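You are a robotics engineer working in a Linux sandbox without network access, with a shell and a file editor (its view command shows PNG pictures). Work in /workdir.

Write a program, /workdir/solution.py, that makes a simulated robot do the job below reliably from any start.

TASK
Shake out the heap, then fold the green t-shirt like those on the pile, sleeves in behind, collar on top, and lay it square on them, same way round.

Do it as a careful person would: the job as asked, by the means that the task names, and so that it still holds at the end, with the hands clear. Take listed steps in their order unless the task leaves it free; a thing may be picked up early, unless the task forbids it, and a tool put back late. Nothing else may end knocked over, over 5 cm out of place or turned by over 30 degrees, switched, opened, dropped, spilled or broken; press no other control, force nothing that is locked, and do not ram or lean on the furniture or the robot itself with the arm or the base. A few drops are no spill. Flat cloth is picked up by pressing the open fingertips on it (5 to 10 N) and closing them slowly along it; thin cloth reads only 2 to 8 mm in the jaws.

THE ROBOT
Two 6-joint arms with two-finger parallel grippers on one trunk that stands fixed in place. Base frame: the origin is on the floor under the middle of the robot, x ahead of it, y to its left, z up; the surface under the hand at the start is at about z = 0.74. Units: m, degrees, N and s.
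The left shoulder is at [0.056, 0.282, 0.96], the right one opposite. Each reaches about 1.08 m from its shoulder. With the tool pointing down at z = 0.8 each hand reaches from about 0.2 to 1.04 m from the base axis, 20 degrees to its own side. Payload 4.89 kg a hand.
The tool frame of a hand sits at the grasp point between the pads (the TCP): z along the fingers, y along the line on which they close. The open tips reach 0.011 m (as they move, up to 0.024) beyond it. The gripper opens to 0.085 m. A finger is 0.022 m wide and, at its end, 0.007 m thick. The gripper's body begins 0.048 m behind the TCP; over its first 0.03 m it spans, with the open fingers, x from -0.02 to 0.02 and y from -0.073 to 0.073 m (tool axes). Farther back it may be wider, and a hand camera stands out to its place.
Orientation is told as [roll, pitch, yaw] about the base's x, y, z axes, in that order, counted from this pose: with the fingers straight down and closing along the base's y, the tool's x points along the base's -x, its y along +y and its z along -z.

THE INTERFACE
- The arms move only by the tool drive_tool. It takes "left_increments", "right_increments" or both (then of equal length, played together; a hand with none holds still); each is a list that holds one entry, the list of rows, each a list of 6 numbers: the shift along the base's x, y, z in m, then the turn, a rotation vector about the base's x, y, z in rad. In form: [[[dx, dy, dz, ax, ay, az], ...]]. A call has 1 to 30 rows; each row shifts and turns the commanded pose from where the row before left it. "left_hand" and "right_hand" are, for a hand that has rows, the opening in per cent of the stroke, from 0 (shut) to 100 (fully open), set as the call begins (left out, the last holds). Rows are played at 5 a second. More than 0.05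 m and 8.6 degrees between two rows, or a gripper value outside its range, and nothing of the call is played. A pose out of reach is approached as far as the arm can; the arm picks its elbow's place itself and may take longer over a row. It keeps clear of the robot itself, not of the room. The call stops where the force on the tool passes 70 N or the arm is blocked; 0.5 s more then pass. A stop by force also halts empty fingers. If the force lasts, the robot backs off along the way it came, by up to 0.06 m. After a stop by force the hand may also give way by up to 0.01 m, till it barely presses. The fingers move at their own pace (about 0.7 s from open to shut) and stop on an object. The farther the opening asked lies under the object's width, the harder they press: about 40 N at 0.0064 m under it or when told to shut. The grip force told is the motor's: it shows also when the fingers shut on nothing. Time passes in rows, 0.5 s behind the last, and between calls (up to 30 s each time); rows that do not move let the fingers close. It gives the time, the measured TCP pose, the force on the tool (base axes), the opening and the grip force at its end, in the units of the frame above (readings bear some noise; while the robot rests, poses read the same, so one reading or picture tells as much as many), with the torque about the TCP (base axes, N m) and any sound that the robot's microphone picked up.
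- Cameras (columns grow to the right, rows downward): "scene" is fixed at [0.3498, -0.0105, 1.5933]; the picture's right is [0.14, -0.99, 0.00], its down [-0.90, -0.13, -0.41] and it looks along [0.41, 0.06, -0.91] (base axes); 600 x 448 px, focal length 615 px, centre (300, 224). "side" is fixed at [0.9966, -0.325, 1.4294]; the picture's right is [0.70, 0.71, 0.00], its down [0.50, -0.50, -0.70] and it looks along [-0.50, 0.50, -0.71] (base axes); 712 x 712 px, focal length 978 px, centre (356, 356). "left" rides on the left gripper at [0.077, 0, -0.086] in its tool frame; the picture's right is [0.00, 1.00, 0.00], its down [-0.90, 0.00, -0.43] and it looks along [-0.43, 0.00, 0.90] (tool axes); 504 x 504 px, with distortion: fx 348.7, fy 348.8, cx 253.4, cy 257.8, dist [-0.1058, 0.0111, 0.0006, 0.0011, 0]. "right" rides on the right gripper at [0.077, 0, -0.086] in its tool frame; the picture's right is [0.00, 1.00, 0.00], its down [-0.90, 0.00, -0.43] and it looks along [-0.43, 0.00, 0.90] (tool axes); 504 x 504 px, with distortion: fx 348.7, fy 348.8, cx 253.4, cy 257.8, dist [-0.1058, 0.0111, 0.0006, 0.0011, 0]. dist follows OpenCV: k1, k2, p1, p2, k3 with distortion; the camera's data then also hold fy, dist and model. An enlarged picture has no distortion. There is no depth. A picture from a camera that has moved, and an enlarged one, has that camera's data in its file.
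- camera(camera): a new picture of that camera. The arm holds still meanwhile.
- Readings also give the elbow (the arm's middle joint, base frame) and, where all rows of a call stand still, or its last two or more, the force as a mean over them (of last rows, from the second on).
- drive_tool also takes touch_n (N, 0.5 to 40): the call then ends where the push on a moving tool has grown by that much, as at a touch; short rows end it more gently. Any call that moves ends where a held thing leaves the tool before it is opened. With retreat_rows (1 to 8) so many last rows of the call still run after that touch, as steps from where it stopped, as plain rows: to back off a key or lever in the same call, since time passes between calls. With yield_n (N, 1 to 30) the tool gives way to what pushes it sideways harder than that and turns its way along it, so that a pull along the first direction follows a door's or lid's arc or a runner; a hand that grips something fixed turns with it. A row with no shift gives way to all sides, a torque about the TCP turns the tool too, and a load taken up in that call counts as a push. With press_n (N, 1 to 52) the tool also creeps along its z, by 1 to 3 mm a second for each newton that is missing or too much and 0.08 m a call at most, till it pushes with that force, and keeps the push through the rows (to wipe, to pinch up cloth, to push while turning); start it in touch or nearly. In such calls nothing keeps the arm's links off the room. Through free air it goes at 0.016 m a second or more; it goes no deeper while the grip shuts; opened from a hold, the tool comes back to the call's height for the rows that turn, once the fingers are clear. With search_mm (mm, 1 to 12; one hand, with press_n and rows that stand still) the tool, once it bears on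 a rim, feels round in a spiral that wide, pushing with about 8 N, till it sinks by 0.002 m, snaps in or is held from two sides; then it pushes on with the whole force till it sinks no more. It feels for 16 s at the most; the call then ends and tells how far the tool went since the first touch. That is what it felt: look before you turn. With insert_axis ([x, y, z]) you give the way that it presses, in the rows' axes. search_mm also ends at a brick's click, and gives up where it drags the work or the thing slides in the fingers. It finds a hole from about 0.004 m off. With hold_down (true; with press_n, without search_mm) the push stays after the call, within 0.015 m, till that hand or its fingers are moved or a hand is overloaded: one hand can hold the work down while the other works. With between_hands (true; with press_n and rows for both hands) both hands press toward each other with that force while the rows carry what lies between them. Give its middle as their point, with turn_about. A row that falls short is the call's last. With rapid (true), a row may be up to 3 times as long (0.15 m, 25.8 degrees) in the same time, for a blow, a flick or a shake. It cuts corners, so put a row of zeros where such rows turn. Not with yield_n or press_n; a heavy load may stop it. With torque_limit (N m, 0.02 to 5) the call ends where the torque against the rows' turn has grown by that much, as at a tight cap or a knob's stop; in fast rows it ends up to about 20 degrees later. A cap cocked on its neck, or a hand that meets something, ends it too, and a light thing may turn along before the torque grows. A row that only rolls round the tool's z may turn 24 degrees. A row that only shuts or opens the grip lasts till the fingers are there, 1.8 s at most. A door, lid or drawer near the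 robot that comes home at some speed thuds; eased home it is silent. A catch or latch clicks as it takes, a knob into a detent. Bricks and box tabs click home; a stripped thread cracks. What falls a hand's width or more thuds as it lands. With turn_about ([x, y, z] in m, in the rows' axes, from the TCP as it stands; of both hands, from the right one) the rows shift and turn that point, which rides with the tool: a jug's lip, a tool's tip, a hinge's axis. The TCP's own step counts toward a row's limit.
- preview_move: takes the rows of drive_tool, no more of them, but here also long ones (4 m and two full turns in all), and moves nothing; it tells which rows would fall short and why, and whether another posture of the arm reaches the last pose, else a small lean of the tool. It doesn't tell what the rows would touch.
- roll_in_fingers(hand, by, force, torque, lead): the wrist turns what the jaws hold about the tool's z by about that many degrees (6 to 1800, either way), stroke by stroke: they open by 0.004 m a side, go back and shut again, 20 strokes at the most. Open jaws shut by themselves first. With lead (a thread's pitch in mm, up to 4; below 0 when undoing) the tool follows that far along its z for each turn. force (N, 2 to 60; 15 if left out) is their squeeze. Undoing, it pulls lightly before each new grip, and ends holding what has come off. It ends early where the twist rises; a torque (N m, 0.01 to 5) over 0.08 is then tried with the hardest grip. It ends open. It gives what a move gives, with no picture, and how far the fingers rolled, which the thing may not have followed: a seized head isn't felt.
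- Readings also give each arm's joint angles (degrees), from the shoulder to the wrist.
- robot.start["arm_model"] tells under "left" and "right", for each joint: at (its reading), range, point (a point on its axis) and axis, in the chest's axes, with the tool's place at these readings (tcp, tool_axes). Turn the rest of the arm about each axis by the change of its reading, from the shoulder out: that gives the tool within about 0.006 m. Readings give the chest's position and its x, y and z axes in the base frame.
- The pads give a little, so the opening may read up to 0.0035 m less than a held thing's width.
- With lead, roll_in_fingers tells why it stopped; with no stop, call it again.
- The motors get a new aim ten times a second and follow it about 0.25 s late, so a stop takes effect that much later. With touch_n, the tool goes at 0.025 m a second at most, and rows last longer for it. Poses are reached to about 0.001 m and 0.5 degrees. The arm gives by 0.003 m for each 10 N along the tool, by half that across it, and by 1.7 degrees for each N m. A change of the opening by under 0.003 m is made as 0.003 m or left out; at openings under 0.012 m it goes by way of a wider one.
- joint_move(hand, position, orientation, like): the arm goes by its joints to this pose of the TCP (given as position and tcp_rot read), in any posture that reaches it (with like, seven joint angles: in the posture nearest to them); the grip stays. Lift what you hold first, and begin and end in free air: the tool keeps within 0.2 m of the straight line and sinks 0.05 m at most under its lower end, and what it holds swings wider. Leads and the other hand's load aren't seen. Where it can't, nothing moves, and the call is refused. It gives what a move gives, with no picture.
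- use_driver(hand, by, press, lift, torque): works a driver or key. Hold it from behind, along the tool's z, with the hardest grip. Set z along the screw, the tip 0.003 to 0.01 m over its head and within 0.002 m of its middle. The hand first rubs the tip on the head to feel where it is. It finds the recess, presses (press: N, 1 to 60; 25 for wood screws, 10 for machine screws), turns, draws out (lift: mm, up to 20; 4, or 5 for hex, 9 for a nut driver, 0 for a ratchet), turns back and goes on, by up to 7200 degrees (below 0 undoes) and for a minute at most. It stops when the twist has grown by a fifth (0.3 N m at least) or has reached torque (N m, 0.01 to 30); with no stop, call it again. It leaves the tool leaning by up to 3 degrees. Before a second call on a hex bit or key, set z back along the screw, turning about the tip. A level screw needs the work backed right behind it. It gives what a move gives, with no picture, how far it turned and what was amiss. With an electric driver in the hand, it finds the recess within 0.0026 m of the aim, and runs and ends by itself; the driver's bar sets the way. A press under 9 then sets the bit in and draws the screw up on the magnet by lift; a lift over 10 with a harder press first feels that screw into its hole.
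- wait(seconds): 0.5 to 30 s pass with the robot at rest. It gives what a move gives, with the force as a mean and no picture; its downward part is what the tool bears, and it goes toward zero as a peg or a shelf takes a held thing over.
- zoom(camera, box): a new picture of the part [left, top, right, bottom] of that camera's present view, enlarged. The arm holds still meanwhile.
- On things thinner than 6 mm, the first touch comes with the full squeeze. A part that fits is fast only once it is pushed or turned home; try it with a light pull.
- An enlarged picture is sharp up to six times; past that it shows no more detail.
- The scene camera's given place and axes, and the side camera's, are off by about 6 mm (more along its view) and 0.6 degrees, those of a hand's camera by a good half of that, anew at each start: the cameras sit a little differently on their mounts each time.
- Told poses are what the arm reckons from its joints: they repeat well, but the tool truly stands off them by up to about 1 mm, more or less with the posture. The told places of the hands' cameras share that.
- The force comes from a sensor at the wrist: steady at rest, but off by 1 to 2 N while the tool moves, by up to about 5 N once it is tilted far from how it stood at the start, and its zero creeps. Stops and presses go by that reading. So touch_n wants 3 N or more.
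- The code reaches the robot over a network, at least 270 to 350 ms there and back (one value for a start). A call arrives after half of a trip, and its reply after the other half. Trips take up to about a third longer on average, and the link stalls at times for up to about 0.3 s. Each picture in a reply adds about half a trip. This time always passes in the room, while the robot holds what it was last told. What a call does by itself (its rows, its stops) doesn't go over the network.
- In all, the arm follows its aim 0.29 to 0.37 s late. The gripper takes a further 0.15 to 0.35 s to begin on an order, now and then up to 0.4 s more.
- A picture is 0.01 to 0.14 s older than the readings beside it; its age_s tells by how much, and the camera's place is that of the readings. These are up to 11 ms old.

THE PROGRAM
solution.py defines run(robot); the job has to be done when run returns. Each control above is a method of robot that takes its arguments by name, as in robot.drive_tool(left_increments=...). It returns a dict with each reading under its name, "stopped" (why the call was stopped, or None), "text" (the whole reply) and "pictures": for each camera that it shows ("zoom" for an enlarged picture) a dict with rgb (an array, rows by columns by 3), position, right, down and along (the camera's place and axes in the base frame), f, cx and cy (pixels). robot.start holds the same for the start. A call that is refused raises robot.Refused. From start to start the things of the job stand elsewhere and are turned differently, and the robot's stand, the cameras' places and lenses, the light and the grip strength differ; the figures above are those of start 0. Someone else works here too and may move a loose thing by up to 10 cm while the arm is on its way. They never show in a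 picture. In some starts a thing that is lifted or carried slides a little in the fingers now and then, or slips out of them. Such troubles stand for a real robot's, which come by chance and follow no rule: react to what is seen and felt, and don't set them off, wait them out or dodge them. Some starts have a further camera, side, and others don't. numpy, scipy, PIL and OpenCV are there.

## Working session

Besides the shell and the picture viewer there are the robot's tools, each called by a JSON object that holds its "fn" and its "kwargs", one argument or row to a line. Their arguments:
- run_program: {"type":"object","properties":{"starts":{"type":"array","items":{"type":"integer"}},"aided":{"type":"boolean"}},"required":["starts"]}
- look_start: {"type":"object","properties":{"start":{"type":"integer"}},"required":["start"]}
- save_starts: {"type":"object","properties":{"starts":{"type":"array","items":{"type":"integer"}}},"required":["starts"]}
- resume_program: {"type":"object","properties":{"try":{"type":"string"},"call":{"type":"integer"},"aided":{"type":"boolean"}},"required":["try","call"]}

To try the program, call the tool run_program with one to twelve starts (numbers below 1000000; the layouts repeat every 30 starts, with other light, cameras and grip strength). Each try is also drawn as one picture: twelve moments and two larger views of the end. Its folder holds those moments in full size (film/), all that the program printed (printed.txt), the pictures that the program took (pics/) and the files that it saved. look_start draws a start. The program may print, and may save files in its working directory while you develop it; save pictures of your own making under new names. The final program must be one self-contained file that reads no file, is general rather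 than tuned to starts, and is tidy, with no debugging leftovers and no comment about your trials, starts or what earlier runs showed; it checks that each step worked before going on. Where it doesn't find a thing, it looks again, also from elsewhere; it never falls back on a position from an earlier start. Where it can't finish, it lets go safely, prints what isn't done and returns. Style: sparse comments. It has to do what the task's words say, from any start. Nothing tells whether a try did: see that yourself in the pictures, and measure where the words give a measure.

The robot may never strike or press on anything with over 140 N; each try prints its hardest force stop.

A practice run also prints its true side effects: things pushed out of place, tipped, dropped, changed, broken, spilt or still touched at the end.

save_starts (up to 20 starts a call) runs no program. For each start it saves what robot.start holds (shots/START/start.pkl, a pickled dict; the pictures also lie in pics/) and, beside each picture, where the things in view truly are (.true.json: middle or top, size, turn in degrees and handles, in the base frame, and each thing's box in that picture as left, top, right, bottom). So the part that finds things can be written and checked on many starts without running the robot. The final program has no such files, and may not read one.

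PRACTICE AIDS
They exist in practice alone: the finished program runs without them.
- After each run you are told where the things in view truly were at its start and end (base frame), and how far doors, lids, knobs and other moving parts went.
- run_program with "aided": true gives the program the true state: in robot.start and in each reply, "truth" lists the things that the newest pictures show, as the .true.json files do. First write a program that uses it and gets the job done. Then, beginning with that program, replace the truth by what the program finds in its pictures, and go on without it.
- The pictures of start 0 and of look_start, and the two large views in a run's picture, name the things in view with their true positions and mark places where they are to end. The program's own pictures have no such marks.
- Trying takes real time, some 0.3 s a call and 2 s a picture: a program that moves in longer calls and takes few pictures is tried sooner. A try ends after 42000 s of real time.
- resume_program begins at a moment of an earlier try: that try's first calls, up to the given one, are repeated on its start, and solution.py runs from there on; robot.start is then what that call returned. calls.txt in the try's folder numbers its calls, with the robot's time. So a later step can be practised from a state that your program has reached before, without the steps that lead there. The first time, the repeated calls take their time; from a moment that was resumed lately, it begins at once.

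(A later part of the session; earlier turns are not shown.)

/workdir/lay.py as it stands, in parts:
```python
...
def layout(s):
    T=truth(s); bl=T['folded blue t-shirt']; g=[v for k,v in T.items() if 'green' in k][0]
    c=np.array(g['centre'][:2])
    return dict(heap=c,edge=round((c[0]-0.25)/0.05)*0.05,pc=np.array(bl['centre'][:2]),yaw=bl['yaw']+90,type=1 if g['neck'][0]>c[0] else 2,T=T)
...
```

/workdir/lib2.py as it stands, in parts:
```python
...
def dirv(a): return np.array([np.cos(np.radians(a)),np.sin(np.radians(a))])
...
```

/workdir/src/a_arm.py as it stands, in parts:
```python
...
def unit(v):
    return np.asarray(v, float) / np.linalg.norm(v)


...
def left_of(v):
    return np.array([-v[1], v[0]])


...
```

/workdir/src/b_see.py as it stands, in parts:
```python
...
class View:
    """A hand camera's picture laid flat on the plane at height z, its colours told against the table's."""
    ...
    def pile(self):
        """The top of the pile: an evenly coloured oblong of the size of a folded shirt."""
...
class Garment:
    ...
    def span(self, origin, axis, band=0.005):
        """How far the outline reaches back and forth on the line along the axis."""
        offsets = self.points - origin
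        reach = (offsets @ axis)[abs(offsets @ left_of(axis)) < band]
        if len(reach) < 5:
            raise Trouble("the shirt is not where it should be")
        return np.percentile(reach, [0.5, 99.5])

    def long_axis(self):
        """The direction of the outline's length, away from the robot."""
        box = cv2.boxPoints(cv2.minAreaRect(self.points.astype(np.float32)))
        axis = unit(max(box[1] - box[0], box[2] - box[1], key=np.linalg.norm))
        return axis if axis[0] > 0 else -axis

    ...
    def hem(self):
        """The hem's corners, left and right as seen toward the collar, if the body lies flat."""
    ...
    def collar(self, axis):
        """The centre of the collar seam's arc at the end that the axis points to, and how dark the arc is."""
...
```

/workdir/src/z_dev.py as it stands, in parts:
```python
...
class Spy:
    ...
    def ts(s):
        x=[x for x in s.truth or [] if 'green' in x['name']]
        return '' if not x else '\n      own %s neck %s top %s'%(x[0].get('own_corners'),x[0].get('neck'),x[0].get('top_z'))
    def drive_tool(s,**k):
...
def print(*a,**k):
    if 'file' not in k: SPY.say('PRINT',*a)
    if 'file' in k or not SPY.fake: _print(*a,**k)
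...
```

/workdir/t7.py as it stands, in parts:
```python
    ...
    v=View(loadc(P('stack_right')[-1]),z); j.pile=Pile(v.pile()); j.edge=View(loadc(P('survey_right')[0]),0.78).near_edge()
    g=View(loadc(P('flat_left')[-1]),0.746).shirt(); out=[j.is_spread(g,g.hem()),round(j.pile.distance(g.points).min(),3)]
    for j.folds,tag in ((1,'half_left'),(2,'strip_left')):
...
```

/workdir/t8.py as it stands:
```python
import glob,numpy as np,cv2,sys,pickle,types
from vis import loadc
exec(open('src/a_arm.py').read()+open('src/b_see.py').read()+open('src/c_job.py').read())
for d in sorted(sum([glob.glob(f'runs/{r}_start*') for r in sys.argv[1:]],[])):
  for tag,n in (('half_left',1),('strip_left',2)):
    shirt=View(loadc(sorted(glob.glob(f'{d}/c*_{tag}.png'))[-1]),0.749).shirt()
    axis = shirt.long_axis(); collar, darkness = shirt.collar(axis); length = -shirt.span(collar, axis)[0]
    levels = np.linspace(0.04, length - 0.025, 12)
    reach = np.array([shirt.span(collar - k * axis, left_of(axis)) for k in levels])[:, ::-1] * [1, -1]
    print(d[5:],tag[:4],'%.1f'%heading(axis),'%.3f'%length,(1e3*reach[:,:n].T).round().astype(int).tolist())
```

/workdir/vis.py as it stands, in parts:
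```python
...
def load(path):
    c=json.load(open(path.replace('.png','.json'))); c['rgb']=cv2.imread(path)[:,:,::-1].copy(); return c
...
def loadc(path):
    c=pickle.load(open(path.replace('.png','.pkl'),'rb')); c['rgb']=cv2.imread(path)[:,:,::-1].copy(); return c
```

View /workdir/pics/v.png

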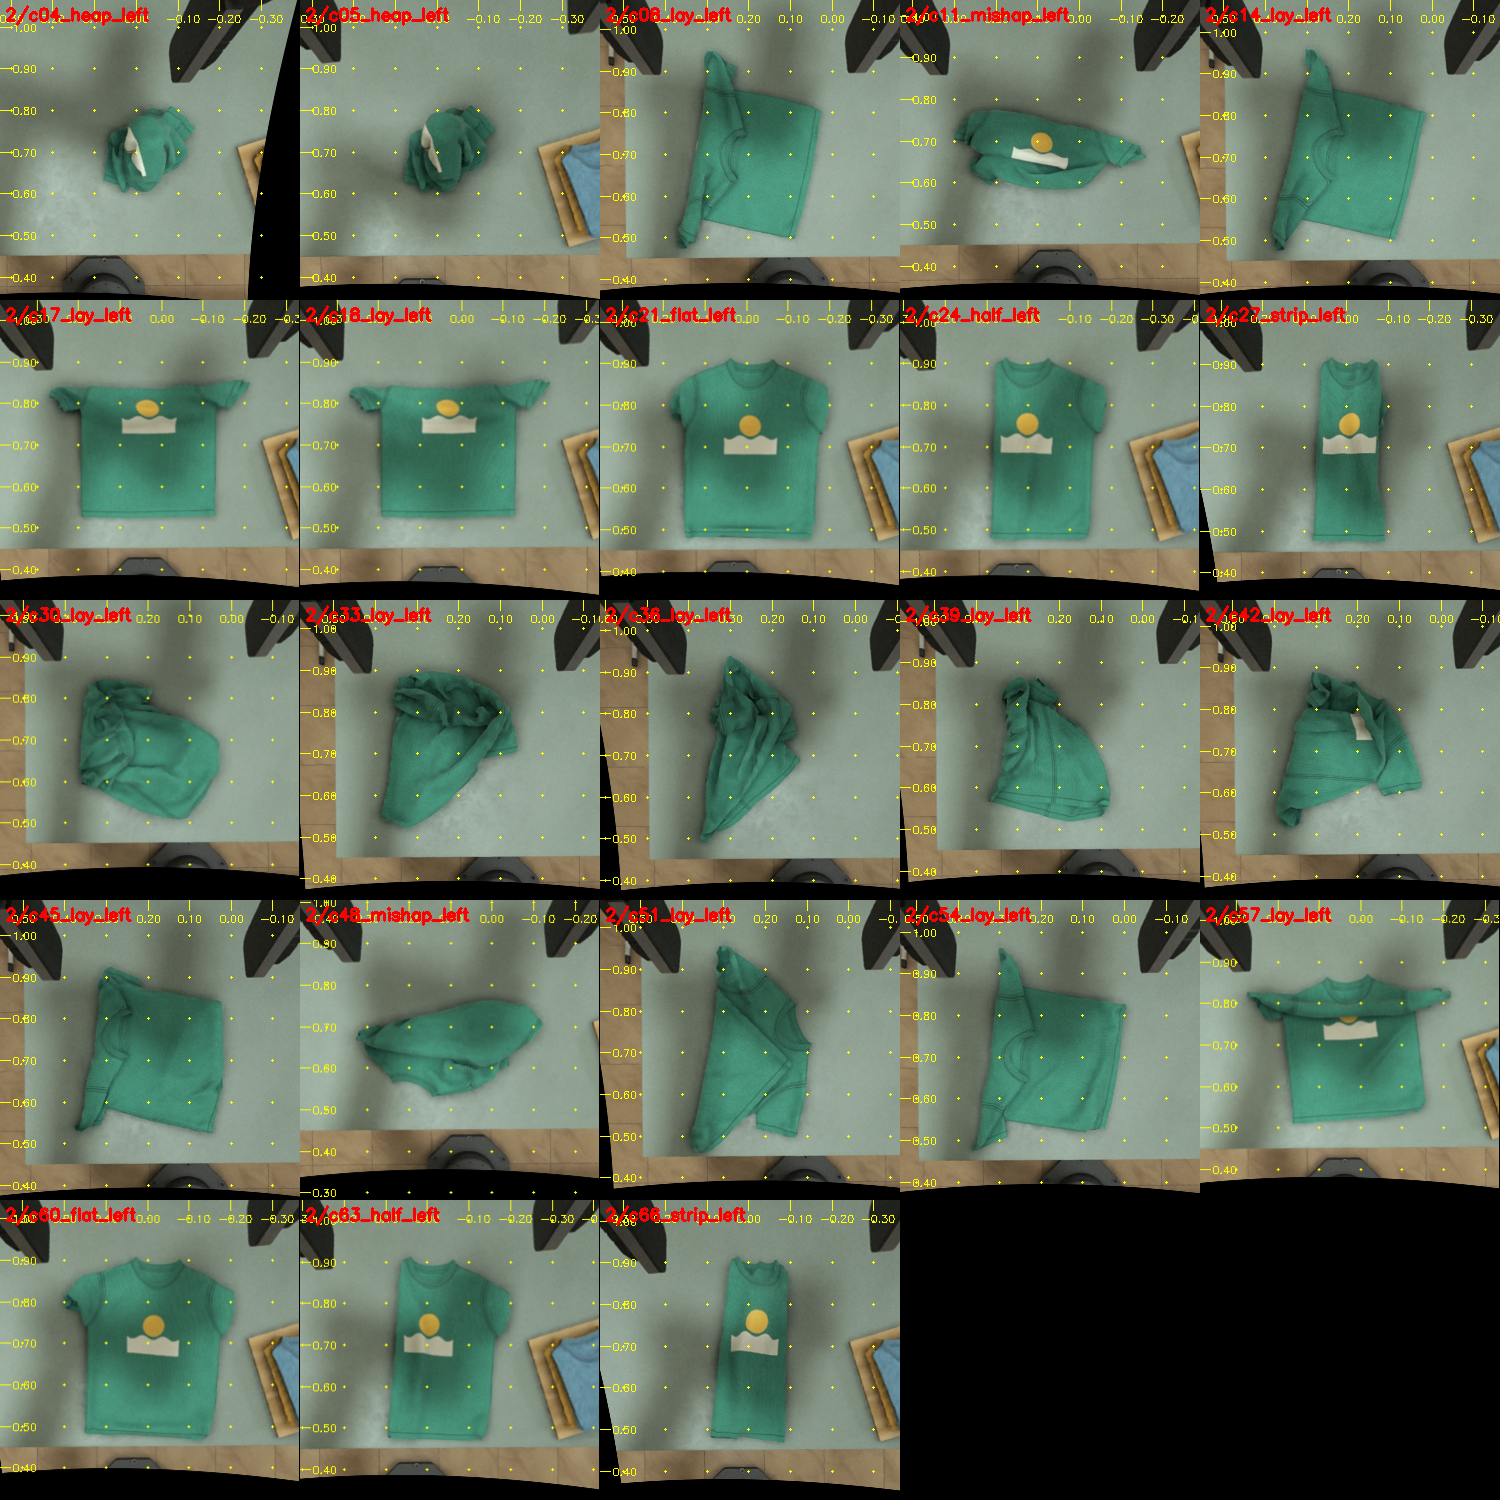

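```bash
cd /workdir && grep -v "^      own" runs/013_start2/log.txt | sed -n '25,40p;183,196p' | cut -c1-260; OMP_NUM_THREADS=1 python3 t8.py 013; python3 - <<'E'
import glob,numpy as np
from vis import loadc
exec(open('src/a_arm.py').read()+open('src/b_see.py').read()+open('src/c_job.py').read())
shirt=View(loadc('runs/013_start2/c27_strip_left.png'),0.749).shirt()
axis = shirt.long_axis(); collar, darkness = shirt.collar(axis); length = -shirt.span(collar, axis)[0]
levels = np.linspace(0.04, length - 0.025, 12)
print(darkness,length,(1e3*np.array([shirt.span(collar - k * axis, left_of(axis)) for k in levels])[:, ::-1] * [1, -1]).T.round())
E
```

```text
24 shake_out.pinch n=6 t=53.2 r=1253 | [0.917, 0.271, 0.911, 23, -8, -15] F[0.3, 0.6, 0.0] op42.5 | [0.508, 0.342, 0.898, 4, 10, -10] F[-0.4, -0.2, 0.0] op41.5 
25 cam c09_pinch_left 
26 cam c10_pinch_right 
27 shake_out.pinch n=5 t=57.7 r=1313 | [0.924, 0.269, 0.754, 21, -7, -18] F[-0.7, 1.0, 0.0] op42.5 | [0.502, 0.346, 0.752, 11, -1, -6] F[0.8, -0.2, 0.6] op41.5 
28 shake_out.pinch n=3 t=59.3 r=1368 | [0.927, 0.267, 0.745, 21, -7, -18] F[-1.8, 0.9, 4.8] op42.8 | [0.504, 0.346, 0.743, 11, -1, -6] F[-1.9, -0.7, 4.6] op42.0 
29 shake_out.pinch n=1 t=65.4 r=1656 | [0.927, 0.267, 0.747, 21, -7, -17] F[0.1, -1.8, 6.9] op5.3 | [0.505, 0.347, 0.744, 11, -1, -6] F[-0.7, -0.8, 6.5] op6.5 
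30 shake_out.carry n=13 t=69.1 r=1816 | [0.55, 0.243, 1.116, 1, 0, 73] F[0.1, 0.1, -0.3] op5.3 | [0.476, -0.181, 1.117, -1, 1, 85] F[-0.5, -0.1, -0.7] op6.0 
31 shake_out.stretch n=8 t=71.5 r=1909 | [0.556, 0.269, 1.115, 0, -1, 73] F[0.2, 0.6, -0.5] op1.5 | [0.471, -0.209, 1.117, -1, 0, 85] F[-0.4, -0.2, -0.8] op6.0 STOP stopped in row 4 (left hand): the force on the tool changed by as much as was asked; the comman
32 shake_out.stretch n=5 t=74.5 r=2018 | [0.563, 0.316, 1.115, 0, -1, 73] F[0.3, 0.4, -0.2] op0.0 | [0.464, -0.255, 1.117, -1, 0, 85] F[0.0, 0.8, -0.2] op4.7 
PRINT Trying again: the cloth slipped out of the fingers
33 put_down.draw_aside n=8 t=78.2 r=2139 | [0.5, 0.42, 1.051, 0, 0, 0] F[0.0, 0.0, -0.1] op85.3 | [0.464, -0.255, 1.117, -1, 0, 85] F[-0.1, 0.8, -0.3] op4.7 
34 put_down.draw_aside n=26 t=84.7 r=2348 | [0.5, 0.42, 1.049, 0, 0, 0] F[-0.5, -0.4, 0.2] op85.3 | [0.664, -0.121, 0.77, 0, 0, 85] F[0.0, 0.6, 0.6] op4.7 
35 put_down.draw_aside.let_go n=6 t=87.5 r=2402 | [0.5, 0.42, 1.049, 0, 0, 0] F[-0.5, 0.4, -0.2] op45.2 | [0.664, -0.121, 0.94, 0, 0, 85] F[-0.3, 0.4, -0.5] op44.7 
36 find_shirt n=6 t=89.8 r=2409 | [0.658, 0.103, 1.186, -11, -2, 0] F[-0.1, -0.7, 0.0] op85.3 | [0.499, -0.33, 1.05, 0, 0, 0] F[0.4, 0.4, -0.4] op44.7 
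37 cam c11_mishap_left 
38 shake_out.pinch n=3 t=92.9 r=2421 | [0.712, 0.295, 0.902, 0, 0, 14] F[-0.5, 0.1, -0.5] op41.5 | [0.665, -0.15, 0.903, 0, 0, -12] F[-0.5, -0.5, 0.5] op42.0 
181 cam c46_pinch_left 
182 cam c47_pinch_right 
183 shake_out.pinch n=5 t=430.8 r=7795 | [0.897, 0.267, 0.751, 0, 0, -4] F[-0.2, -0.5, 0.7] op42.0 | [0.545, 0.179, 0.752, 0, 0, -4] F[-0.4, 0.5, 0.5] op42.8 
184 shake_out.pinch n=3 t=432.4 r=7822 | [0.898, 0.267, 0.745, 0, 0, -4] F[-0.2, 0.2, 7.9] op42.5 | [0.546, 0.179, 0.742, 0, 0, -4] F[-1.1, 0.2, 4.6] op42.8 
185 shake_out.pinch n=1 t=438.5 r=7976 | [0.898, 0.266, 0.747, 0, 0, -3] F[-1.3, -0.5, 7.1] op3.5 | [0.545, 0.179, 0.744, 0, 0, -4] F[-0.7, -0.2, 6.7] op2.0 
186 shake_out.carry n=10 t=442.5 r=8081 | [0.545, 0.209, 1.117, 0, 0, 62] F[-0.5, 0.0, -0.6] op3.2 | [0.483, -0.149, 1.116, 0, 0, 62] F[-0.2, 0.8, 0.1] op2.0 
187 shake_out.stretch n=11 t=445.5 r=8143 | [0.552, 0.248, 1.117, 0, 0, 62] F[-0.4, -1.6, -1.2] op3.2 | [0.476, -0.188, 1.116, 0, 0, 62] F[0.1, 2.5, 0.4] op2.0 STOP stopped in row 6 (left hand): the force on the tool changed by as much as was asked; the comman
188 shake_out.stretch n=7 t=447.4 r=8182 | [0.556, 0.27, 1.116, 0, 0, 62] F[0.9, -0.4, -0.9] op3.2 | [0.472, -0.21, 1.116, 0, 0, 62] F[0.2, 1.1, 0.0] op0.5 STOP stopped in row 3 (right hand): the held thing left the tool; the commanded pose is now the measured
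PRINT Trying again: the cloth slipped out of the fingers
189 put_down.draw_aside n=8 t=451.8 r=8320 | [0.556, 0.27, 1.116, 0, 0, 62] F[0.7, -0.7, -1.1] op3.2 | [0.499, -0.329, 1.051, 0, 0, 0] F[-0.8, 0.4, 0.7] op85.3 
190 put_down.draw_aside n=24 t=457.7 r=8556 | [0.664, 0.3, 0.77, 3, -2, 62] F[-0.4, -0.3, -0.2] op2.7 | [0.501, -0.33, 1.05, 0, 0, 0] F[-0.2, 0.4, 0.3] op85.3 
191 put_down.draw_aside.let_go n=6 t=460.6 r=8613 | [0.663, 0.301, 0.939, 3, -2, 62] F[-0.7, -0.7, 0.0] op44.7 | [0.5, -0.33, 1.05, 0, 0, 0] F[-0.5, -0.3, 0.1] op45.2 
192 find_shirt n=5 t=463.7 r=8623 | [0.659, 0.104, 1.187, -11, -2, 0] F[-0.2, -0.8, -0.1] op85.3 | [0.5, -0.33, 1.05, 0, 0, 0] F[-0.4, 0.0, 0.2] op45.2 
193 cam c48_mishap_left 
013_start15 half -0.4 0.420 [[79, 77, 77, 77, 74, 76, 78, 78, 78, 77, 79, 77]]
013_start15 stri -1.0 0.425 [[81, 81, 82, 81, 81, 82, 84, 83, 82, 82, 81, 81], [89, 83, 84, 83, 83, 86, 86, 87, 88, 88, 89, 85]]
013_start16 half -1.6 0.430 [[71, 72, 75, 74, 73, 72, 73, 75, 74, 73, 74, 73]]
013_start16 stri 2.0 0.432 [[76, 85, 89, 90, 91, 96, 99, 101, 103, 103, 102, 103], [78, 81, 79, 78, 77, 78, 79, 80, 78, 77, 78, 81]]
013_start19 half -3.4 0.424 [[70, 66, 68, 68, 68, 70, 70, 70, 68, 67, 64, 57]]
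013_start19 stri 0.0 0.426 [[80, 86, 90, 92, 96, 98, 100, 100, 100, 102, 100, 102], [70, 70, 70, 66, 66, 68, 70, 72, 74, 76, 76, 80]]
013_start2 half -4.3 0.424 [[75, 74, 73, 73, 72, 72, 71, 73, 73, 74, 74, 74]]
013_start2 stri -3.8 0.422 [[80, 82, 82, 83, 85, 87, 89, 91, 91, 93, 95, 96], [61, 61, 63, 65, 65, 67, 67, 69, 72, 74, 76, 78]]
013_start20 half -1.5 0.421 [[74, 71, 66, 63, 64, 67, 69, 70, 69, 70, 71, 72]]
013_start20 stri 0.0 0.430 [[75, 79, 77, 77, 79, 83, 85, 85, 87, 87, 89, 91], [67, 69, 67, 67, 69, 71, 73, 75, 75, 75, 75, 77]]
013_start26 half -0.7 0.418 [[68, 69, 68, 69, 67, 66, 68, 70, 69, 67, 66, 64]]
013_start26 stri 2.9 0.428 [[75, 81, 84, 88, 87, 91, 95, 94, 96, 96, 95, 93], [67, 74, 72, 69, 69, 71, 73, 74, 74, 77, 81, 77]]
013_start28 half -4.8 0.423 [[72, 71, 70, 70, 69, 68, 68, 71, 73, 74, 71, 68]]
013_start28 stri -3.4 0.424 [[78, 80, 82, 83, 84, 87, 89, 89, 91, 91, 91, 89], [58, 64, 68, 72, 76, 78, 82, 85, 87, 87, 89, 91]]
013_start3 half 0.6 0.424 [[59, 61, 61, 59, 60, 62, 62, 61, 61, 60, 60, 58]]
013_start3 stri 2.4 0.428 [[68, 71, 72, 74, 75, 78, 80, 79, 80, 80, 79, 79], [77, 79, 82, 81, 81, 84, 84, 85, 86, 86, 85, 86]]
013_start4 half -3.1 0.422 [[67, 65, 64, 63, 64, 64, 64, 64, 65, 65, 67, 67]]
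013_start4 stri -0.0 0.422 [[68, 70, 74, 78, 82, 84, 90, 92, 96, 98, 102, 102], [61, 62, 62, 58, 56, 60, 58, 60, 64, 68, 72, 76]]
013_start6 half -1.9 0.421 [[70, 70, 71, 70, 69, 70, 71, 70, 69, 66, 63, 58]]
013_start6 stri 2.2 0.422 [[77, 82, 85, 89, 92, 95, 94, 96, 97, 96, 95, 98], [79, 84, 83, 81, 82, 85, 86, 86, 85, 84, 85, 86]]
013_start7 half -0.7 0.429 [[79, 76, 76, 76, 75, 75, 77, 76, 78, 77, 79, 81]]
013_start7 stri 0.0 0.432 [[79, 81, 83, 85, 87, 89, 89, 91, 91, 91, 93, 93], [63, 67, 69, 71, 65, 61, 67, 67, 69, 71, 71, 73]]
013_start9 half -1.6 0.422 [[59, 58, 57, 54, 57, 56, 57, 58, 60, 59, 58, 57]]
013_start9 stri 0.0 0.426 [[65, 67, 67, 65, 67, 67, 69, 71, 71, 71, 71, 73], [81, 81, 83, 85, 87, 93, 95, 97, 97, 101, 103, 107]]
0.031300146 0.426860161881812 [[72. 73. 73. 72. 73. 73. 74. 73. 73. 74. 72. 73.]
 [67. 74. 85. 77. 73. 63. 70. 70. 73. 84. 92. 93.]]
```

```bash
cd /workdir && cat > t10.py <<'E'
"""edges in the flat shirt's frame"""
import glob,numpy as np,cv2,sys,pickle,types
from vis import loadc
exec(open('src/a_arm.py').read()+open('src/b_see.py').read()+open('src/c_job.py').read())
for d in sorted(sum([glob.glob(f'runs/{r}_start*') for r in sys.argv[1:]],[]),key=lambda d:int(d.split('_start')[1])):
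    P=lambda tag:sorted(glob.glob(f'{d}/c*_{tag}.png'))[-1]
    g=View(loadc(P('flat_left')),0.746).shirt(); hem=g.hem(); m=hem.mean(0); col=g.collar(-left_of(unit(hem[0]-hem[1])))[0]; ax=unit(col-m); L=np.linalg.norm(col-m); lf=left_of(ax)
    print(d[5:],open(d+'/log.txt').readline().strip())
    for tag in ('flat_left','half_left','strip_left'):
        c=loadc(P(tag)); g=View(c,0.749).shirt(); T=[t for t in c['truth'] if 'green' in t['name']][0]
        e=np.array([g.span(m+k*ax,lf) for k in (0.03,0.11,L/2,L-0.11,L-0.045)])*1e3; cl=g.collar(ax)[0]
        own=[(int(1e3*(np.array(p[:2])-m)@ax),int(1e3*(np.array(p[:2])-m)@lf)) for p in T['own_corners']]
        print('  ',tag[:5].ljust(5),'left',e[:,1].round().astype(int),'right',e[:,0].round().astype(int),'w',np.ptp(e,axis=1).round().astype(int),'collar %.0f'%(1e3*(cl-m)@lf),own,T['top_z'])
E
OMP_NUM_THREADS=1 python3 t10.py 013;  OMP_NUM_THREADS=1 python3 tv.py '013_*' strip_left 6 0.25 0.749 300
```

```text
013_start2 2 {}
   flat_ left [148 152 154 217 181] right [-150 -159 -158 -184 -157] w [298 310 313 401 338] collar 1 [(-6, 149), (13, -124), (320, -145), (301, 217)] 0.772
   half_ left [93 92 88 89 91] right [-142 -147 -146 -176 -153] w [235 238 234 265 244] collar 15 [(-9, 38), (14, -123), (321, -135), (312, 14)] 0.766
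   strip left [88 84 80 75 73] right [-86 -81 -74 -72 -69] w [174 164 154 146 142] collar -6 [(-4, 34), (2, -13), (334, -49), (314, 3)] 0.778
013_start3 3 {'SHOULDER_IN': 0.009, 'HEM_IN': 0.004}
   flat_ left [149 156 154 166 155] right [-145 -152 -158 -201 -166] w [294 308 312 367 320] collar 1 [(-1, 144), (-10, -142), (302, -177), (325, 112)] 0.765
   half_ left [87 88 86 81 80] right [-131 -136 -138 -191 -152] w [218 224 224 272 232] collar 18 [(-3, 36), (-5, -129), (304, -177), (310, -7)] 0.771
   strip left [81 82 82 77 74] right [-83 -82 -80 -77 -76] w [164 164 162 154 150] collar 6 [(-1, 32), (0, -39), (325, -25), (308, -9)] 0.774
013_start4 4 {'SHOULDER_IN': 0.013, 'HEM_IN': -0.002}
   flat_ left [152 155 156 189 155] right [-148 -157 -160 -191 -180] w [300 312 316 380 336] collar 1 [(5, 146), (8, -151), (320, -164), (319, 165)] 0.775
   half_ left [100  95  88  85  84] right [-146 -149 -150 -187 -168] w [246 244 238 272 252] collar 15 [(0, 59), (9, -148), (320, -163), (334, -1)] 0.769
   strip left [90 86 76 67 60] right [-88 -77 -68 -71 -68] w [178 164 144 138 129] collar -8 [(8, 48), (25, -22), (341, -66), (330, -12)] 0.779
013_start6 6 {}
   flat_ left [149 156 156 175 170] right [-145 -152 -158 -235 -160] w [294 308 314 410 330] collar -0 [(2, 140), (0, -143), (320, -227), (334, 144)] 0.764
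   half_ left [92 96 96 89 86] right [-143 -148 -148 -227 -148] w [234 244 244 316 234] collar 14 [(0, 47), (3, -143), (325, -219), (329, -13)] 0.766
   strip left [89 88 89 83 76] right [-95 -92 -90 -87 -84] w [184 180 179 170 160] collar -2 [(1, 44), (4, -38), (337, -27), (327, -16)] 0.769
013_start7 7 {}
   flat_ left [156 158 158 177 160] right [-152 -158 -162 -194 -158] w [308 316 320 371 318] collar 1 [(5, 134), (1, -151), (291, -195), (307, 138)] 0.769
   half_ left [98 94 90 90 90] right [-142 -146 -150 -194 -150] w [240 240 240 284 240] collar 11 [(1, 47), (0, -149), (292, -195), (334, -4)] 0.767
   strip left [86 84 82 76 72] right [-80 -78 -72 -76 -72] w [166 162 154 152 144] collar -7 [(4, 36), (2, -32), (290, -78), (322, -22)] 0.774
013_start9 9 {'SHOULDER_IN': 0.013, 'HEM_IN': -0.002}
   flat_ left [149 153 152 167 152] right [-153 -159 -162 -194 -176] w [302 312 314 361 328] collar 0 [(5, 146), (1, -150), (304, -178), (313, 143)] 0.774
   half_ left [95 93 86 77 78] right [-139 -141 -146 -192 -160] w [234 234 232 269 238] collar 18 [(0, 31), (3, -139), (305, -178), (333, -7)] 0.77
   strip left [91 87 82 76 74] right [-88 -83 -80 -75 -72] w [180 170 162 150 146] collar 8 [(0, 30), (0, -40), (330, -25), (324, 4)] 0.777
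013_start15 15 {'SHOULDER_IN': 0.009, 'HEM_IN': 0.004}
   flat_ left [142 161 159 228 165] right [-146 -151 -153 -178 -156] w [288 312 312 406 320] collar 1 [(2, 133), (-5, -146), (286, -169), (318, 221)] 0.773
   half_ left [98 97 93 92 92] right [-132 -135 -141 -180 -142] w [230 232 234 272 234] collar 12 [(-2, 34), (-10, -136), (284, -169), (331, 3)] 0.769
   strip left [90 89 85 82 78] right [-76 -81 -83 -84 -90] w [166 170 168 166 168] collar -5 [(-3, 25), (0, -21), (324, -42), (331, -2)] 0.77
013_start16 16 {}
   flat_ left [154 158 156 172 162] right [-150 -160 -162 -197 -168] w [305 318 318 369 330] collar 1 [(7, 148), (1, -137), (318, -167), (335, 118)] 0.767
   half_ left [98 96 94 92 86] right [-140 -142 -146 -188 -156] w [238 238 240 280 242] collar 14 [(1, 59), (1, -131), (315, -164), (293, 40)] 0.769
   strip left [90 93 90 86 78] right [-92 -88 -86 -82 -80] w [182 181 176 168 158] collar 1 [(5, 52), (2, -36), (328, -24), (292, 39)] 0.771
013_start19 19 {'DRAG': 0.04}
   flat_ left [151 153 153 168 146] right [-153 -161 -163 -198 -170] w [304 314 316 367 316] collar 1 [(7, 133), (0, -148), (309, -177), (310, 125)] 0.771
   half_ left [93 99 95 90 84] right [-143 -147 -149 -196 -162] w [236 246 244 286 246] collar 14 [(-1, 39), (0, -144), (308, -176), (326, 21)] 0.77
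   strip left [93 91 89 82 74] right [-89 -83 -77 -78 -78] w [182 174 166 160 152] collar -7 [(0, 38), (0, -48), (325, -32), (327, 19)] 0.774
013_start20 20 {'SHOULDER_IN': 0.013, 'HEM_IN': 0.002}
   flat_ left [150 153 153 173 162] right [-152 -159 -163 -200 -162] w [302 312 316 373 324] collar 1 [(3, 142), (2, -144), (328, -173), (319, 148)] 0.77
   half_ left [90 87 81 78 84] right [-140 -147 -151 -190 -154] w [230 234 232 268 238] collar 10 [(0, 40), (3, -135), (329, -169), (298, 34)] 0.773
   strip left [84 81 77 72 72] right [-84 -81 -77 -72 -74] w [168 162 154 144 146] collar -4 [(1, 37), (2, -28), (329, -32), (296, 34)] 0.774
013_start26 26 {'DRAG': 0.04, 'SHOULDER_IN': 0.013, 'HEM_IN': 0.002}
   flat_ left [144 151 152 173 163] right [-144 -154 -162 -205 -180] w [288 306 314 379 343] collar -1 [(4, 134), (3, -124), (308, -185), (316, 147)] 0.774
   half_ left [94 95 90 85 83] right [-132 -140 -146 -203 -163] w [226 236 236 288 246] collar 12 [(5, 28), (2, -118), (306, -185), (321, 21)] 0.769
   strip left [86 88 86 81 75] right [-86 -82 -78 -75 -73] w [172 170 164 156 148] collar -2 [(5, 21), (6, -46), (315, -40), (320, 18)] 0.773
013_start28 28 {'DRAG': 0.025, 'SHOULDER_IN': 0.013, 'HEM_IN': 0.002}
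   flat_ left [150 152 157 180 161] right [-146 -148 -152 -226 -163] w [296 300 308 407 324] collar 1 [(4, 138), (6, -144), (336, -236), (325, 136)] 0.764
   half_ left [96 98 89 88 87] right [-145 -149 -147 -220 -155] w [240 246 236 308 242] collar 15 [(0, 51), (5, -149), (337, -229), (335, -5)] 0.765
   strip left [84 86 81 74 71] right [-97 -94 -87 -76 -69] w [180 180 168 150 140] collar -7 [(4, 47), (5, -54), (321, -40), (325, -11)] 0.771
```

View /workdir/pics/v.png

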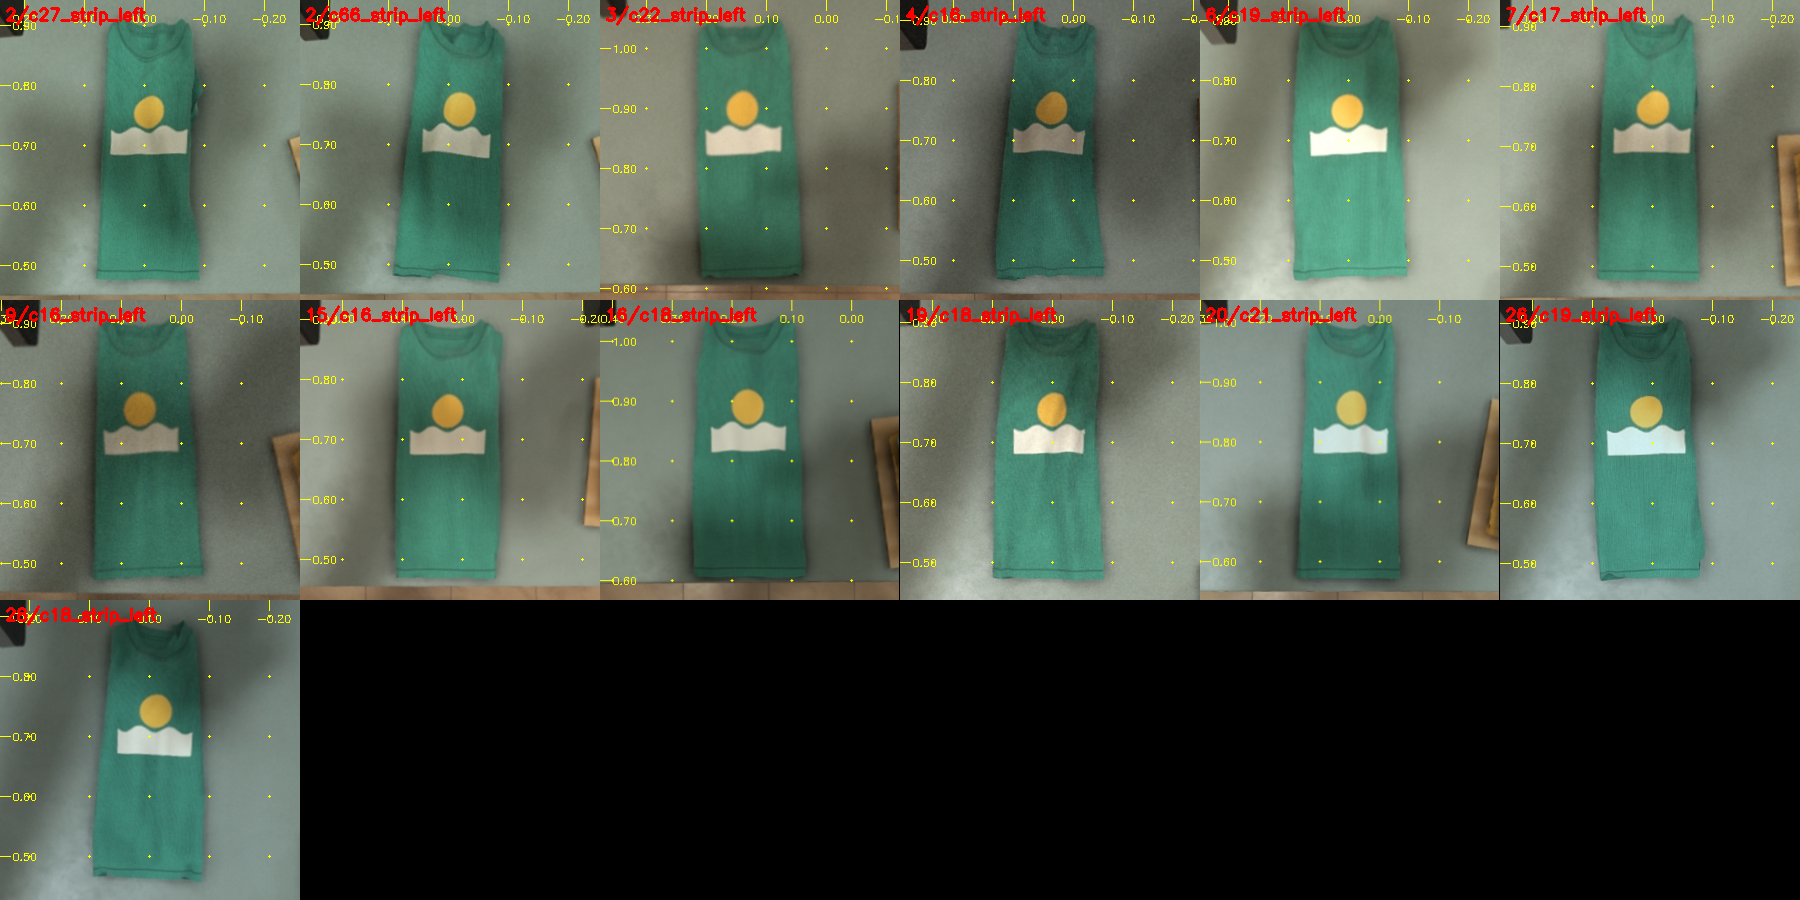

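```bash
cd /workdir && python3 - <<'E'
import glob,re,numpy as np
for d in sorted(glob.glob('runs/008_start*')+glob.glob('runs/013_start*')):
    out=[]
    L=[l for l in open(d+'/log.txt') if re.match(r'\d+ shake_out',l)]
    def parse(l):
        P=re.findall(r'\| \[(.*?)\] F\[(.*?)\] op([\d.]+)',l); p=[np.array(eval(x[0]))[:3] for x in P]; F=[np.array(eval(x[1])) for x in P]; a=(p[0]-p[1]); w=np.linalg.norm(a)
        return w,(F[1]-F[0])@a/w/2,[float(x[2]) for x in P]
    for i,l in enumerate(L):
        if '.stretch' in l:
            if '.stretch' not in L[i-1]: w,t,o=parse(L[i-1]); out.append('\n    from %.0f T%.1f %s'%(1e3*w,t,o))
            w,t,o=parse(l); out.append('> %.0f T%.1f %s%s'%(1e3*w,t,o,'' if 'STOP' in l else ' END'))
    print(d[5:],*out)
E
grep -v "^      own" runs/013_start15/log.txt | grep stack | cut -c1-220
```

```text
008_start0 
    from 230 T0.2 [2.0, 2.3] > 505 T3.6 [2.0, 2.3] 
    from 442 T0.6 [4.3, 4.3] > 482 T3.0 [4.3, 4.3]
008_start1 
    from 236 T-0.2 [1.9, 1.9] > 505 T2.3 [1.9, 1.9] 
    from 443 T0.4 [3.1, 4.0] > 467 T2.5 [3.1, 4.0]
008_start10 
    from 233 T0.2 [1.9, 2.4] > 505 T2.6 [2.4, 2.4] 
    from 434 T0.3 [4.1, 4.8] > 475 T3.1 [4.1, 4.8]
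008_start11 
    from 227 T-0.1 [2.4, 2.9] > 504 T2.7 [2.4, 2.9]
008_start12 
    from 230 T0.4 [2.0, 2.0] > 515 T2.9 [2.0, 2.0]
008_start13 
    from 226 T0.3 [2.4, 2.4] > 493 T2.5 [2.4, 2.4]
008_start14 
    from 228 T0.2 [2.0, 2.0] > 510 T2.8 [2.4, 2.4] 
    from 439 T1.1 [5.2, 4.4] > 482 T3.6 [5.2, 4.4] 
    from 431 T0.4 [4.4, 4.8] > 471 T2.4 [4.4, 4.8]
008_start17 
    from 232 T0.0 [2.1, 2.1] > 502 T1.6 [2.1, 2.1] > 515 T3.4 [2.1, 2.1] 
    from 441 T0.6 [3.9, 6.9] > 475 T2.4 [3.9, 6.9]
008_start18 
    from 229 T0.5 [2.3, 2.1] > 497 T2.6 [2.3, 2.1]
008_start24 
    from 232 T0.4 [1.9, 1.9] > 506 T3.0 [1.9, 1.9]
008_start5 
    from 229 T0.1 [2.8, 2.4] > 499 T2.9 [2.8, 2.4]
008_start8 
    from 232 T0.1 [2.2, 2.2] > 514 T3.4 [2.2, 2.2] 
    from 444 T0.8 [3.6, 4.0] > 473 T3.4 [3.6, 4.0]
013_start15 
    from 227 T-0.0 [2.4, 1.9] > 507 T2.6 [2.4, 2.4]
013_start16 
    from 229 T0.0 [1.9, 2.9] > 508 T2.6 [1.9, 2.9]
013_start19 
    from 232 T0.4 [2.3, 2.0] > 509 T2.5 [2.3, 2.3]
013_start2 
    from 235 T0.6 [2.5, 2.5] > 507 T2.6 [2.5, 2.5] 
    from 430 T-0.1 [5.3, 6.0] > 486 T-0.4 [1.5, 6.0] > 580 T0.2 [0.0, 4.7] END 
    from 447 T0.6 [2.5, 2.5] > 484 T1.5 [2.5, 2.5] > 509 T4.1 [2.7, 2.5] 
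    from 436 T0.5 [4.5, 3.5] > 475 T2.6 [4.5, 3.5] 
    from 170 T1.2 [3.2, 2.5] > 189 T2.8 [3.2, 2.5] > 197 T5.1 [3.2, 2.5] 
    from 324 T0.5 [3.2, 2.5] > 355 T2.0 [3.2, 2.5] > 375 T4.2 [3.2, 2.5] 
    from 333 T0.3 [3.5, 2.7] > 425 T1.7 [3.5, 2.7] > 440 T3.8 [3.5, 2.7] 
    from 279 T0.7 [4.5, 2.5] > 295 T2.7 [4.5, 2.5] 
    from 255 T0.4 [5.5, 4.5] > 365 T1.4 [2.5, 4.0] > 385 T3.2 [2.5, 4.0] 
    from 357 T0.6 [2.7, 2.5] > 407 T2.6 [2.7, 2.5] 
    from 363 T0.4 [3.2, 2.0] > 443 T2.1 [3.2, 2.0] > 487 T0.7 [3.2, 0.5] 
    from 434 T0.6 [2.7, 3.2] > 486 T2.3 [2.7, 3.2] > 503 T3.8 [2.7, 3.2] 
    from 470 T0.9 [2.7, 2.5] > 512 T4.0 [2.7, 2.5] 
    from 454 T0.4 [5.3, 3.5] > 490 T2.8 [5.3, 3.5]
013_start20 
    from 233 T0.0 [2.0, 2.0] > 501 T2.8 [2.3, 2.0] 
    from 439 T0.8 [3.6, 4.4] > 467 T3.4 [3.6, 4.4]
013_start26 
    from 231 T0.0 [2.1, 2.1] > 506 T2.6 [2.1, 2.1]
013_start28 
    from 231 T0.1 [1.9, 1.9] > 460 T2.3 [1.9, 1.9]
013_start3 
    from 234 T0.1 [2.1, 1.6] > 462 T2.3 [2.1, 1.6] 
    from 382 T0.1 [3.9, 3.6] > 436 T2.3 [3.6, 3.6]
013_start4 
    from 230 T0.2 [2.0, 2.0] > 503 T2.3 [2.0, 2.0]
013_start6 
    from 230 T0.2 [2.3, 2.3] > 503 T2.4 [2.3, 2.3]
013_start7 
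    from 232 T0.0 [2.0, 2.0] > 520 T3.0 [2.0, 2.0]
013_start9 
    from 227 T0.2 [2.4, 1.9] > 496 T2.4 [2.4, 1.9]
53 stack n=4 t=116.2 r=2943 | [0.5, 0.42, 1.051, 0, 0, 0] F[-0.1, 0.0, -0.2] op84.8 | [0.693, -0.344, 1.081, -8, 0, 0] F[0.6, -0.6, 0.9] op85.2 
54 cam c17_stack_right 
55 stack.pinch n=7 t=119.5 r=2953 | [0.687, 0.083, 0.85, 0, -17, -91] F[0.4, 1.4, -0.8] op60.7 | [0.686, -0.036, 0.85, 0, 16, 89] F[0.2, 0.2, 1.0] op60.4 
58 stack.pinch n=4 t=122.4 r=2976 | [0.688, 0.082, 0.758, 0, -18, -91] F[0.5, 1.2, -0.2] op60.7 | [0.687, -0.034, 0.758, 0, 17, 90] F[0.1, 0.2, 0.9] op60.4 
59 stack.pinch n=3 t=124.0 r=3034 | [0.687, 0.079, 0.745, 0, -18, -91] F[0.7, 1.6, -0.2] op60.7 | [0.686, -0.032, 0.746, 0, 17, 90] F[0.7, -0.1, 1.2] op60.4 
60 stack.pinch n=1 t=126.6 r=3173 | [0.689, 0.078, 0.749, 0, -18, -91] F[0.8, 0.7, 8.7] op7.6 | [0.686, -0.031, 0.749, 0, 17, 90] F[-1.5, -0.2, 9.2] op7.2 
61 stack.carry n=17 t=131.0 r=3379 | [0.801, -0.294, 1.014, 32, -28, -92] F[1.5, 0.9, -0.1] op7.2 | [0.798, -0.404, 1.015, 26, 17, 89] F[-0.5, 2.4, -1.0] op6.7 
62 stack.carry n=11 t=134.2 r=3516 | [0.588, -0.286, 0.814, 31, -22, -91] F[2.3, 0.2, -0.1] op7.2 | [0.584, -0.395, 0.813, 31, 18, 89] F[-0.3, 1.7, -0.2] op6.7 
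63 stack.let_go n=6 t=136.8 r=3597 | [0.568, -0.272, 0.965, 31, -21, -91] F[1.3, 0.8, 0.5] op30.0 | [0.562, -0.406, 0.965, 31, 18, 89] F[-0.9, 1.7, 0.2] op29.5 
```

```bash
cd /workdir && python3 - <<'E'
import glob,re,numpy as np,pickle,lay
for d in sorted(glob.glob('runs/008_start*')+glob.glob('runs/013_start*')):
    no=int(d.split('_start')[1]); L=lay.layout(no); p=pickle.load(open(d+'/pile.pkl','rb')); u=lay.dirv(L['yaw']); v=np.array([-u[1],u[0]]); R=np.array([u,v])
    l=[l for l in open(d+'/log.txt') if 'stack.carry' in l][-1]; P=np.array([eval(x) for x in re.findall(r'\| (\[.*?\]) F',l)])
    print(d[5:].ljust(12),'est-true',(1e3*R@(p['centre']-L['pc'])).round(),'yaw %.1f'%((np.degrees(np.arctan2(*p['axis'][::-1]))-L['yaw']+180)%360-180),'z %.3f w %.3f l %.3f'%(p['z'],p['width'],p['length']),'hands',(1e3*(P[:,:2]-L['pc'])@R.T).round().tolist(),'mid',(1e3*(P[:,:2].mean(0)-L['pc'])@v).round(),P[:,2:].tolist())
E
```

```text
008_start0   est-true [-9.  0.] yaw 0.9 z 0.782 w 0.173 l 0.207 hands [[-104.0, 35.0], [-104.0, -37.0]] mid -1.0 [[0.815, 33.0, -19.0, -75.0], [0.816, 23.0, 32.0, 102.0]]
008_start1   est-true [-3.  1.] yaw 0.8 z 0.785 w 0.172 l 0.208 hands [[-99.0, 29.0], [-99.0, -29.0]] mid -0.0 [[0.82, 23.0, -34.0, -96.0], [0.819, 31.0, 27.0, 84.0]]
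008_start10  est-true [-3.  1.] yaw 1.1 z 0.780 w 0.172 l 0.208 hands [[-99.0, 35.0], [-99.0, -36.0]] mid -1.0 [[0.814, 32.0, -25.0, -88.0], [0.815, 26.0, 28.0, 90.0]]
008_start11  est-true [0. 0.] yaw 1.4 z 0.780 w 0.173 l 0.208 hands [[-96.0, 32.0], [-94.0, -35.0]] mid -1.0 [[0.815, 27.0, -24.0, -79.0], [0.814, 31.0, 30.0, 98.0]]
008_start12  est-true [ 2. -2.] yaw 0.4 z 0.786 w 0.173 l 0.207 hands [[-93.0, 32.0], [-94.0, -38.0]] mid -3.0 [[0.82, 33.0, -27.0, -90.0], [0.82, 26.0, 27.0, 87.0]]
008_start13  est-true [-5. -2.] yaw 0.6 z 0.789 w 0.173 l 0.208 hands [[-101.0, 31.0], [-100.0, -36.0]] mid -2.0 [[0.822, 34.0, -25.0, -82.0], [0.824, 25.0, 30.0, 97.0]]
008_start14  est-true [-1. -3.] yaw 1.1 z 0.781 w 0.173 l 0.208 hands [[-97.0, 23.0], [-97.0, -31.0]] mid -4.0 [[0.816, 20.0, -39.0, -103.0], [0.815, 33.0, 27.0, 77.0]]
008_start17  est-true [-4.  1.] yaw 1.0 z 0.782 w 0.173 l 0.207 hands [[-100.0, 40.0], [-99.0, -40.0]] mid 0.0 [[0.816, 31.0, -22.0, -82.0], [0.816, 27.0, 29.0, 96.0]]
008_start18  est-true [-1. -3.] yaw 0.2 z 0.787 w 0.172 l 0.208 hands [[-98.0, 42.0], [-97.0, -49.0]] mid -3.0 [[0.821, 28.0, -24.0, -89.0], [0.822, 31.0, 23.0, 89.0]]
008_start24  est-true [-1.  2.] yaw 0.6 z 0.777 w 0.173 l 0.207 hands [[-97.0, 42.0], [-95.0, -40.0]] mid 1.0 [[0.811, -7.0, -29.0, -96.0], [0.812, -10.0, 19.0, 83.0]]
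008_start5   est-true [-2.  4.] yaw 1.4 z 0.783 w 0.172 l 0.208 hands [[-97.0, 44.0], [-97.0, -41.0]] mid 1.0 [[0.817, -27.0, -38.0, -78.0], [0.817, -13.0, 6.0, 103.0]]
008_start8   est-true [-4.  5.] yaw 1.1 z 0.782 w 0.173 l 0.208 hands [[-101.0, 46.0], [-98.0, -39.0]] mid 3.0 [[0.815, 34.0, -17.0, -74.0], [0.816, 23.0, 30.0, 106.0]]
013_start15  est-true [ -2. -12.] yaw 1.8 z 0.779 w 0.173 l 0.208 hands [[-80.0, 41.0], [-76.0, -68.0]] mid -14.0 [[0.814, 31.0, -22.0, -91.0], [0.813, 31.0, 18.0, 89.0]]
013_start16  est-true [-8. -3.] yaw 1.4 z 0.790 w 0.173 l 0.207 hands [[-86.0, 52.0], [-83.0, -62.0]] mid -5.0 [[0.824, 33.0, -13.0, -80.0], [0.824, 26.0, 23.0, 100.0]]
013_start19  est-true [-6.  0.] yaw 0.8 z 0.785 w 0.173 l 0.208 hands [[-83.0, 53.0], [-82.0, -55.0]] mid -1.0 [[0.819, -19.0, -32.0, -89.0], [0.819, -8.0, 10.0, 94.0]]
013_start2   est-true [-2. -1.] yaw 1.3 z 0.784 w 0.172 l 0.207 hands [[-79.0, 46.0], [-77.0, -51.0]] mid -2.0 [[0.818, 21.0, -17.0, -71.0], [0.819, 22.0, 29.0, 109.0]]
013_start20  est-true [-3. -2.] yaw 1.2 z 0.789 w 0.172 l 0.208 hands [[-81.0, 43.0], [-78.0, -50.0]] mid -3.0 [[0.824, 29.0, -27.0, -98.0], [0.824, 33.0, 18.0, 82.0]]
013_start26  est-true [-6. -5.] yaw 1.4 z 0.789 w 0.173 l 0.208 hands [[-84.0, 45.0], [-82.0, -59.0]] mid -7.0 [[0.823, -14.0, -29.0, -88.0], [0.822, -1.0, 18.0, 92.0]]
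013_start28  est-true [-6. -2.] yaw 1.9 z 0.778 w 0.173 l 0.206 hands [[-83.0, 48.0], [-80.0, -59.0]] mid -5.0 [[0.812, -14.0, -29.0, -87.0], [0.812, -1.0, 18.0, 93.0]]
013_start3   est-true [-4.  3.] yaw 1.3 z 0.775 w 0.173 l 0.208 hands [[-82.0, 52.0], [-80.0, -51.0]] mid 1.0 [[0.81, 33.0, -20.0, -88.0], [0.81, 29.0, 21.0, 92.0]]
013_start4   est-true [-9. -0.] yaw 1.1 z 0.778 w 0.173 l 0.207 hands [[-86.0, 40.0], [-85.0, -43.0]] mid -2.0 [[0.812, 32.0, -22.0, -85.0], [0.813, 27.0, 27.0, 95.0]]
013_start6   est-true [-10.  -3.] yaw 0.5 z 0.786 w 0.173 l 0.208 hands [[-86.0, 56.0], [-86.0, -64.0]] mid -4.0 [[0.819, -14.0, -29.0, -101.0], [0.82, 0.0, 17.0, 80.0]]
013_start7   est-true [-3. -0.] yaw 0.6 z 0.789 w 0.172 l 0.207 hands [[-81.0, 47.0], [-79.0, -48.0]] mid -1.0 [[0.824, 28.0, -21.0, -84.0], [0.823, 28.0, 24.0, 95.0]]
013_start9   est-true [-5.  1.] yaw 1.7 z 0.778 w 0.173 l 0.207 hands [[-83.0, 51.0], [-80.0, -52.0]] mid -1.0 [[0.811, 31.0, -14.0, -74.0], [0.813, 24.0, 27.0, 105.0]]
```

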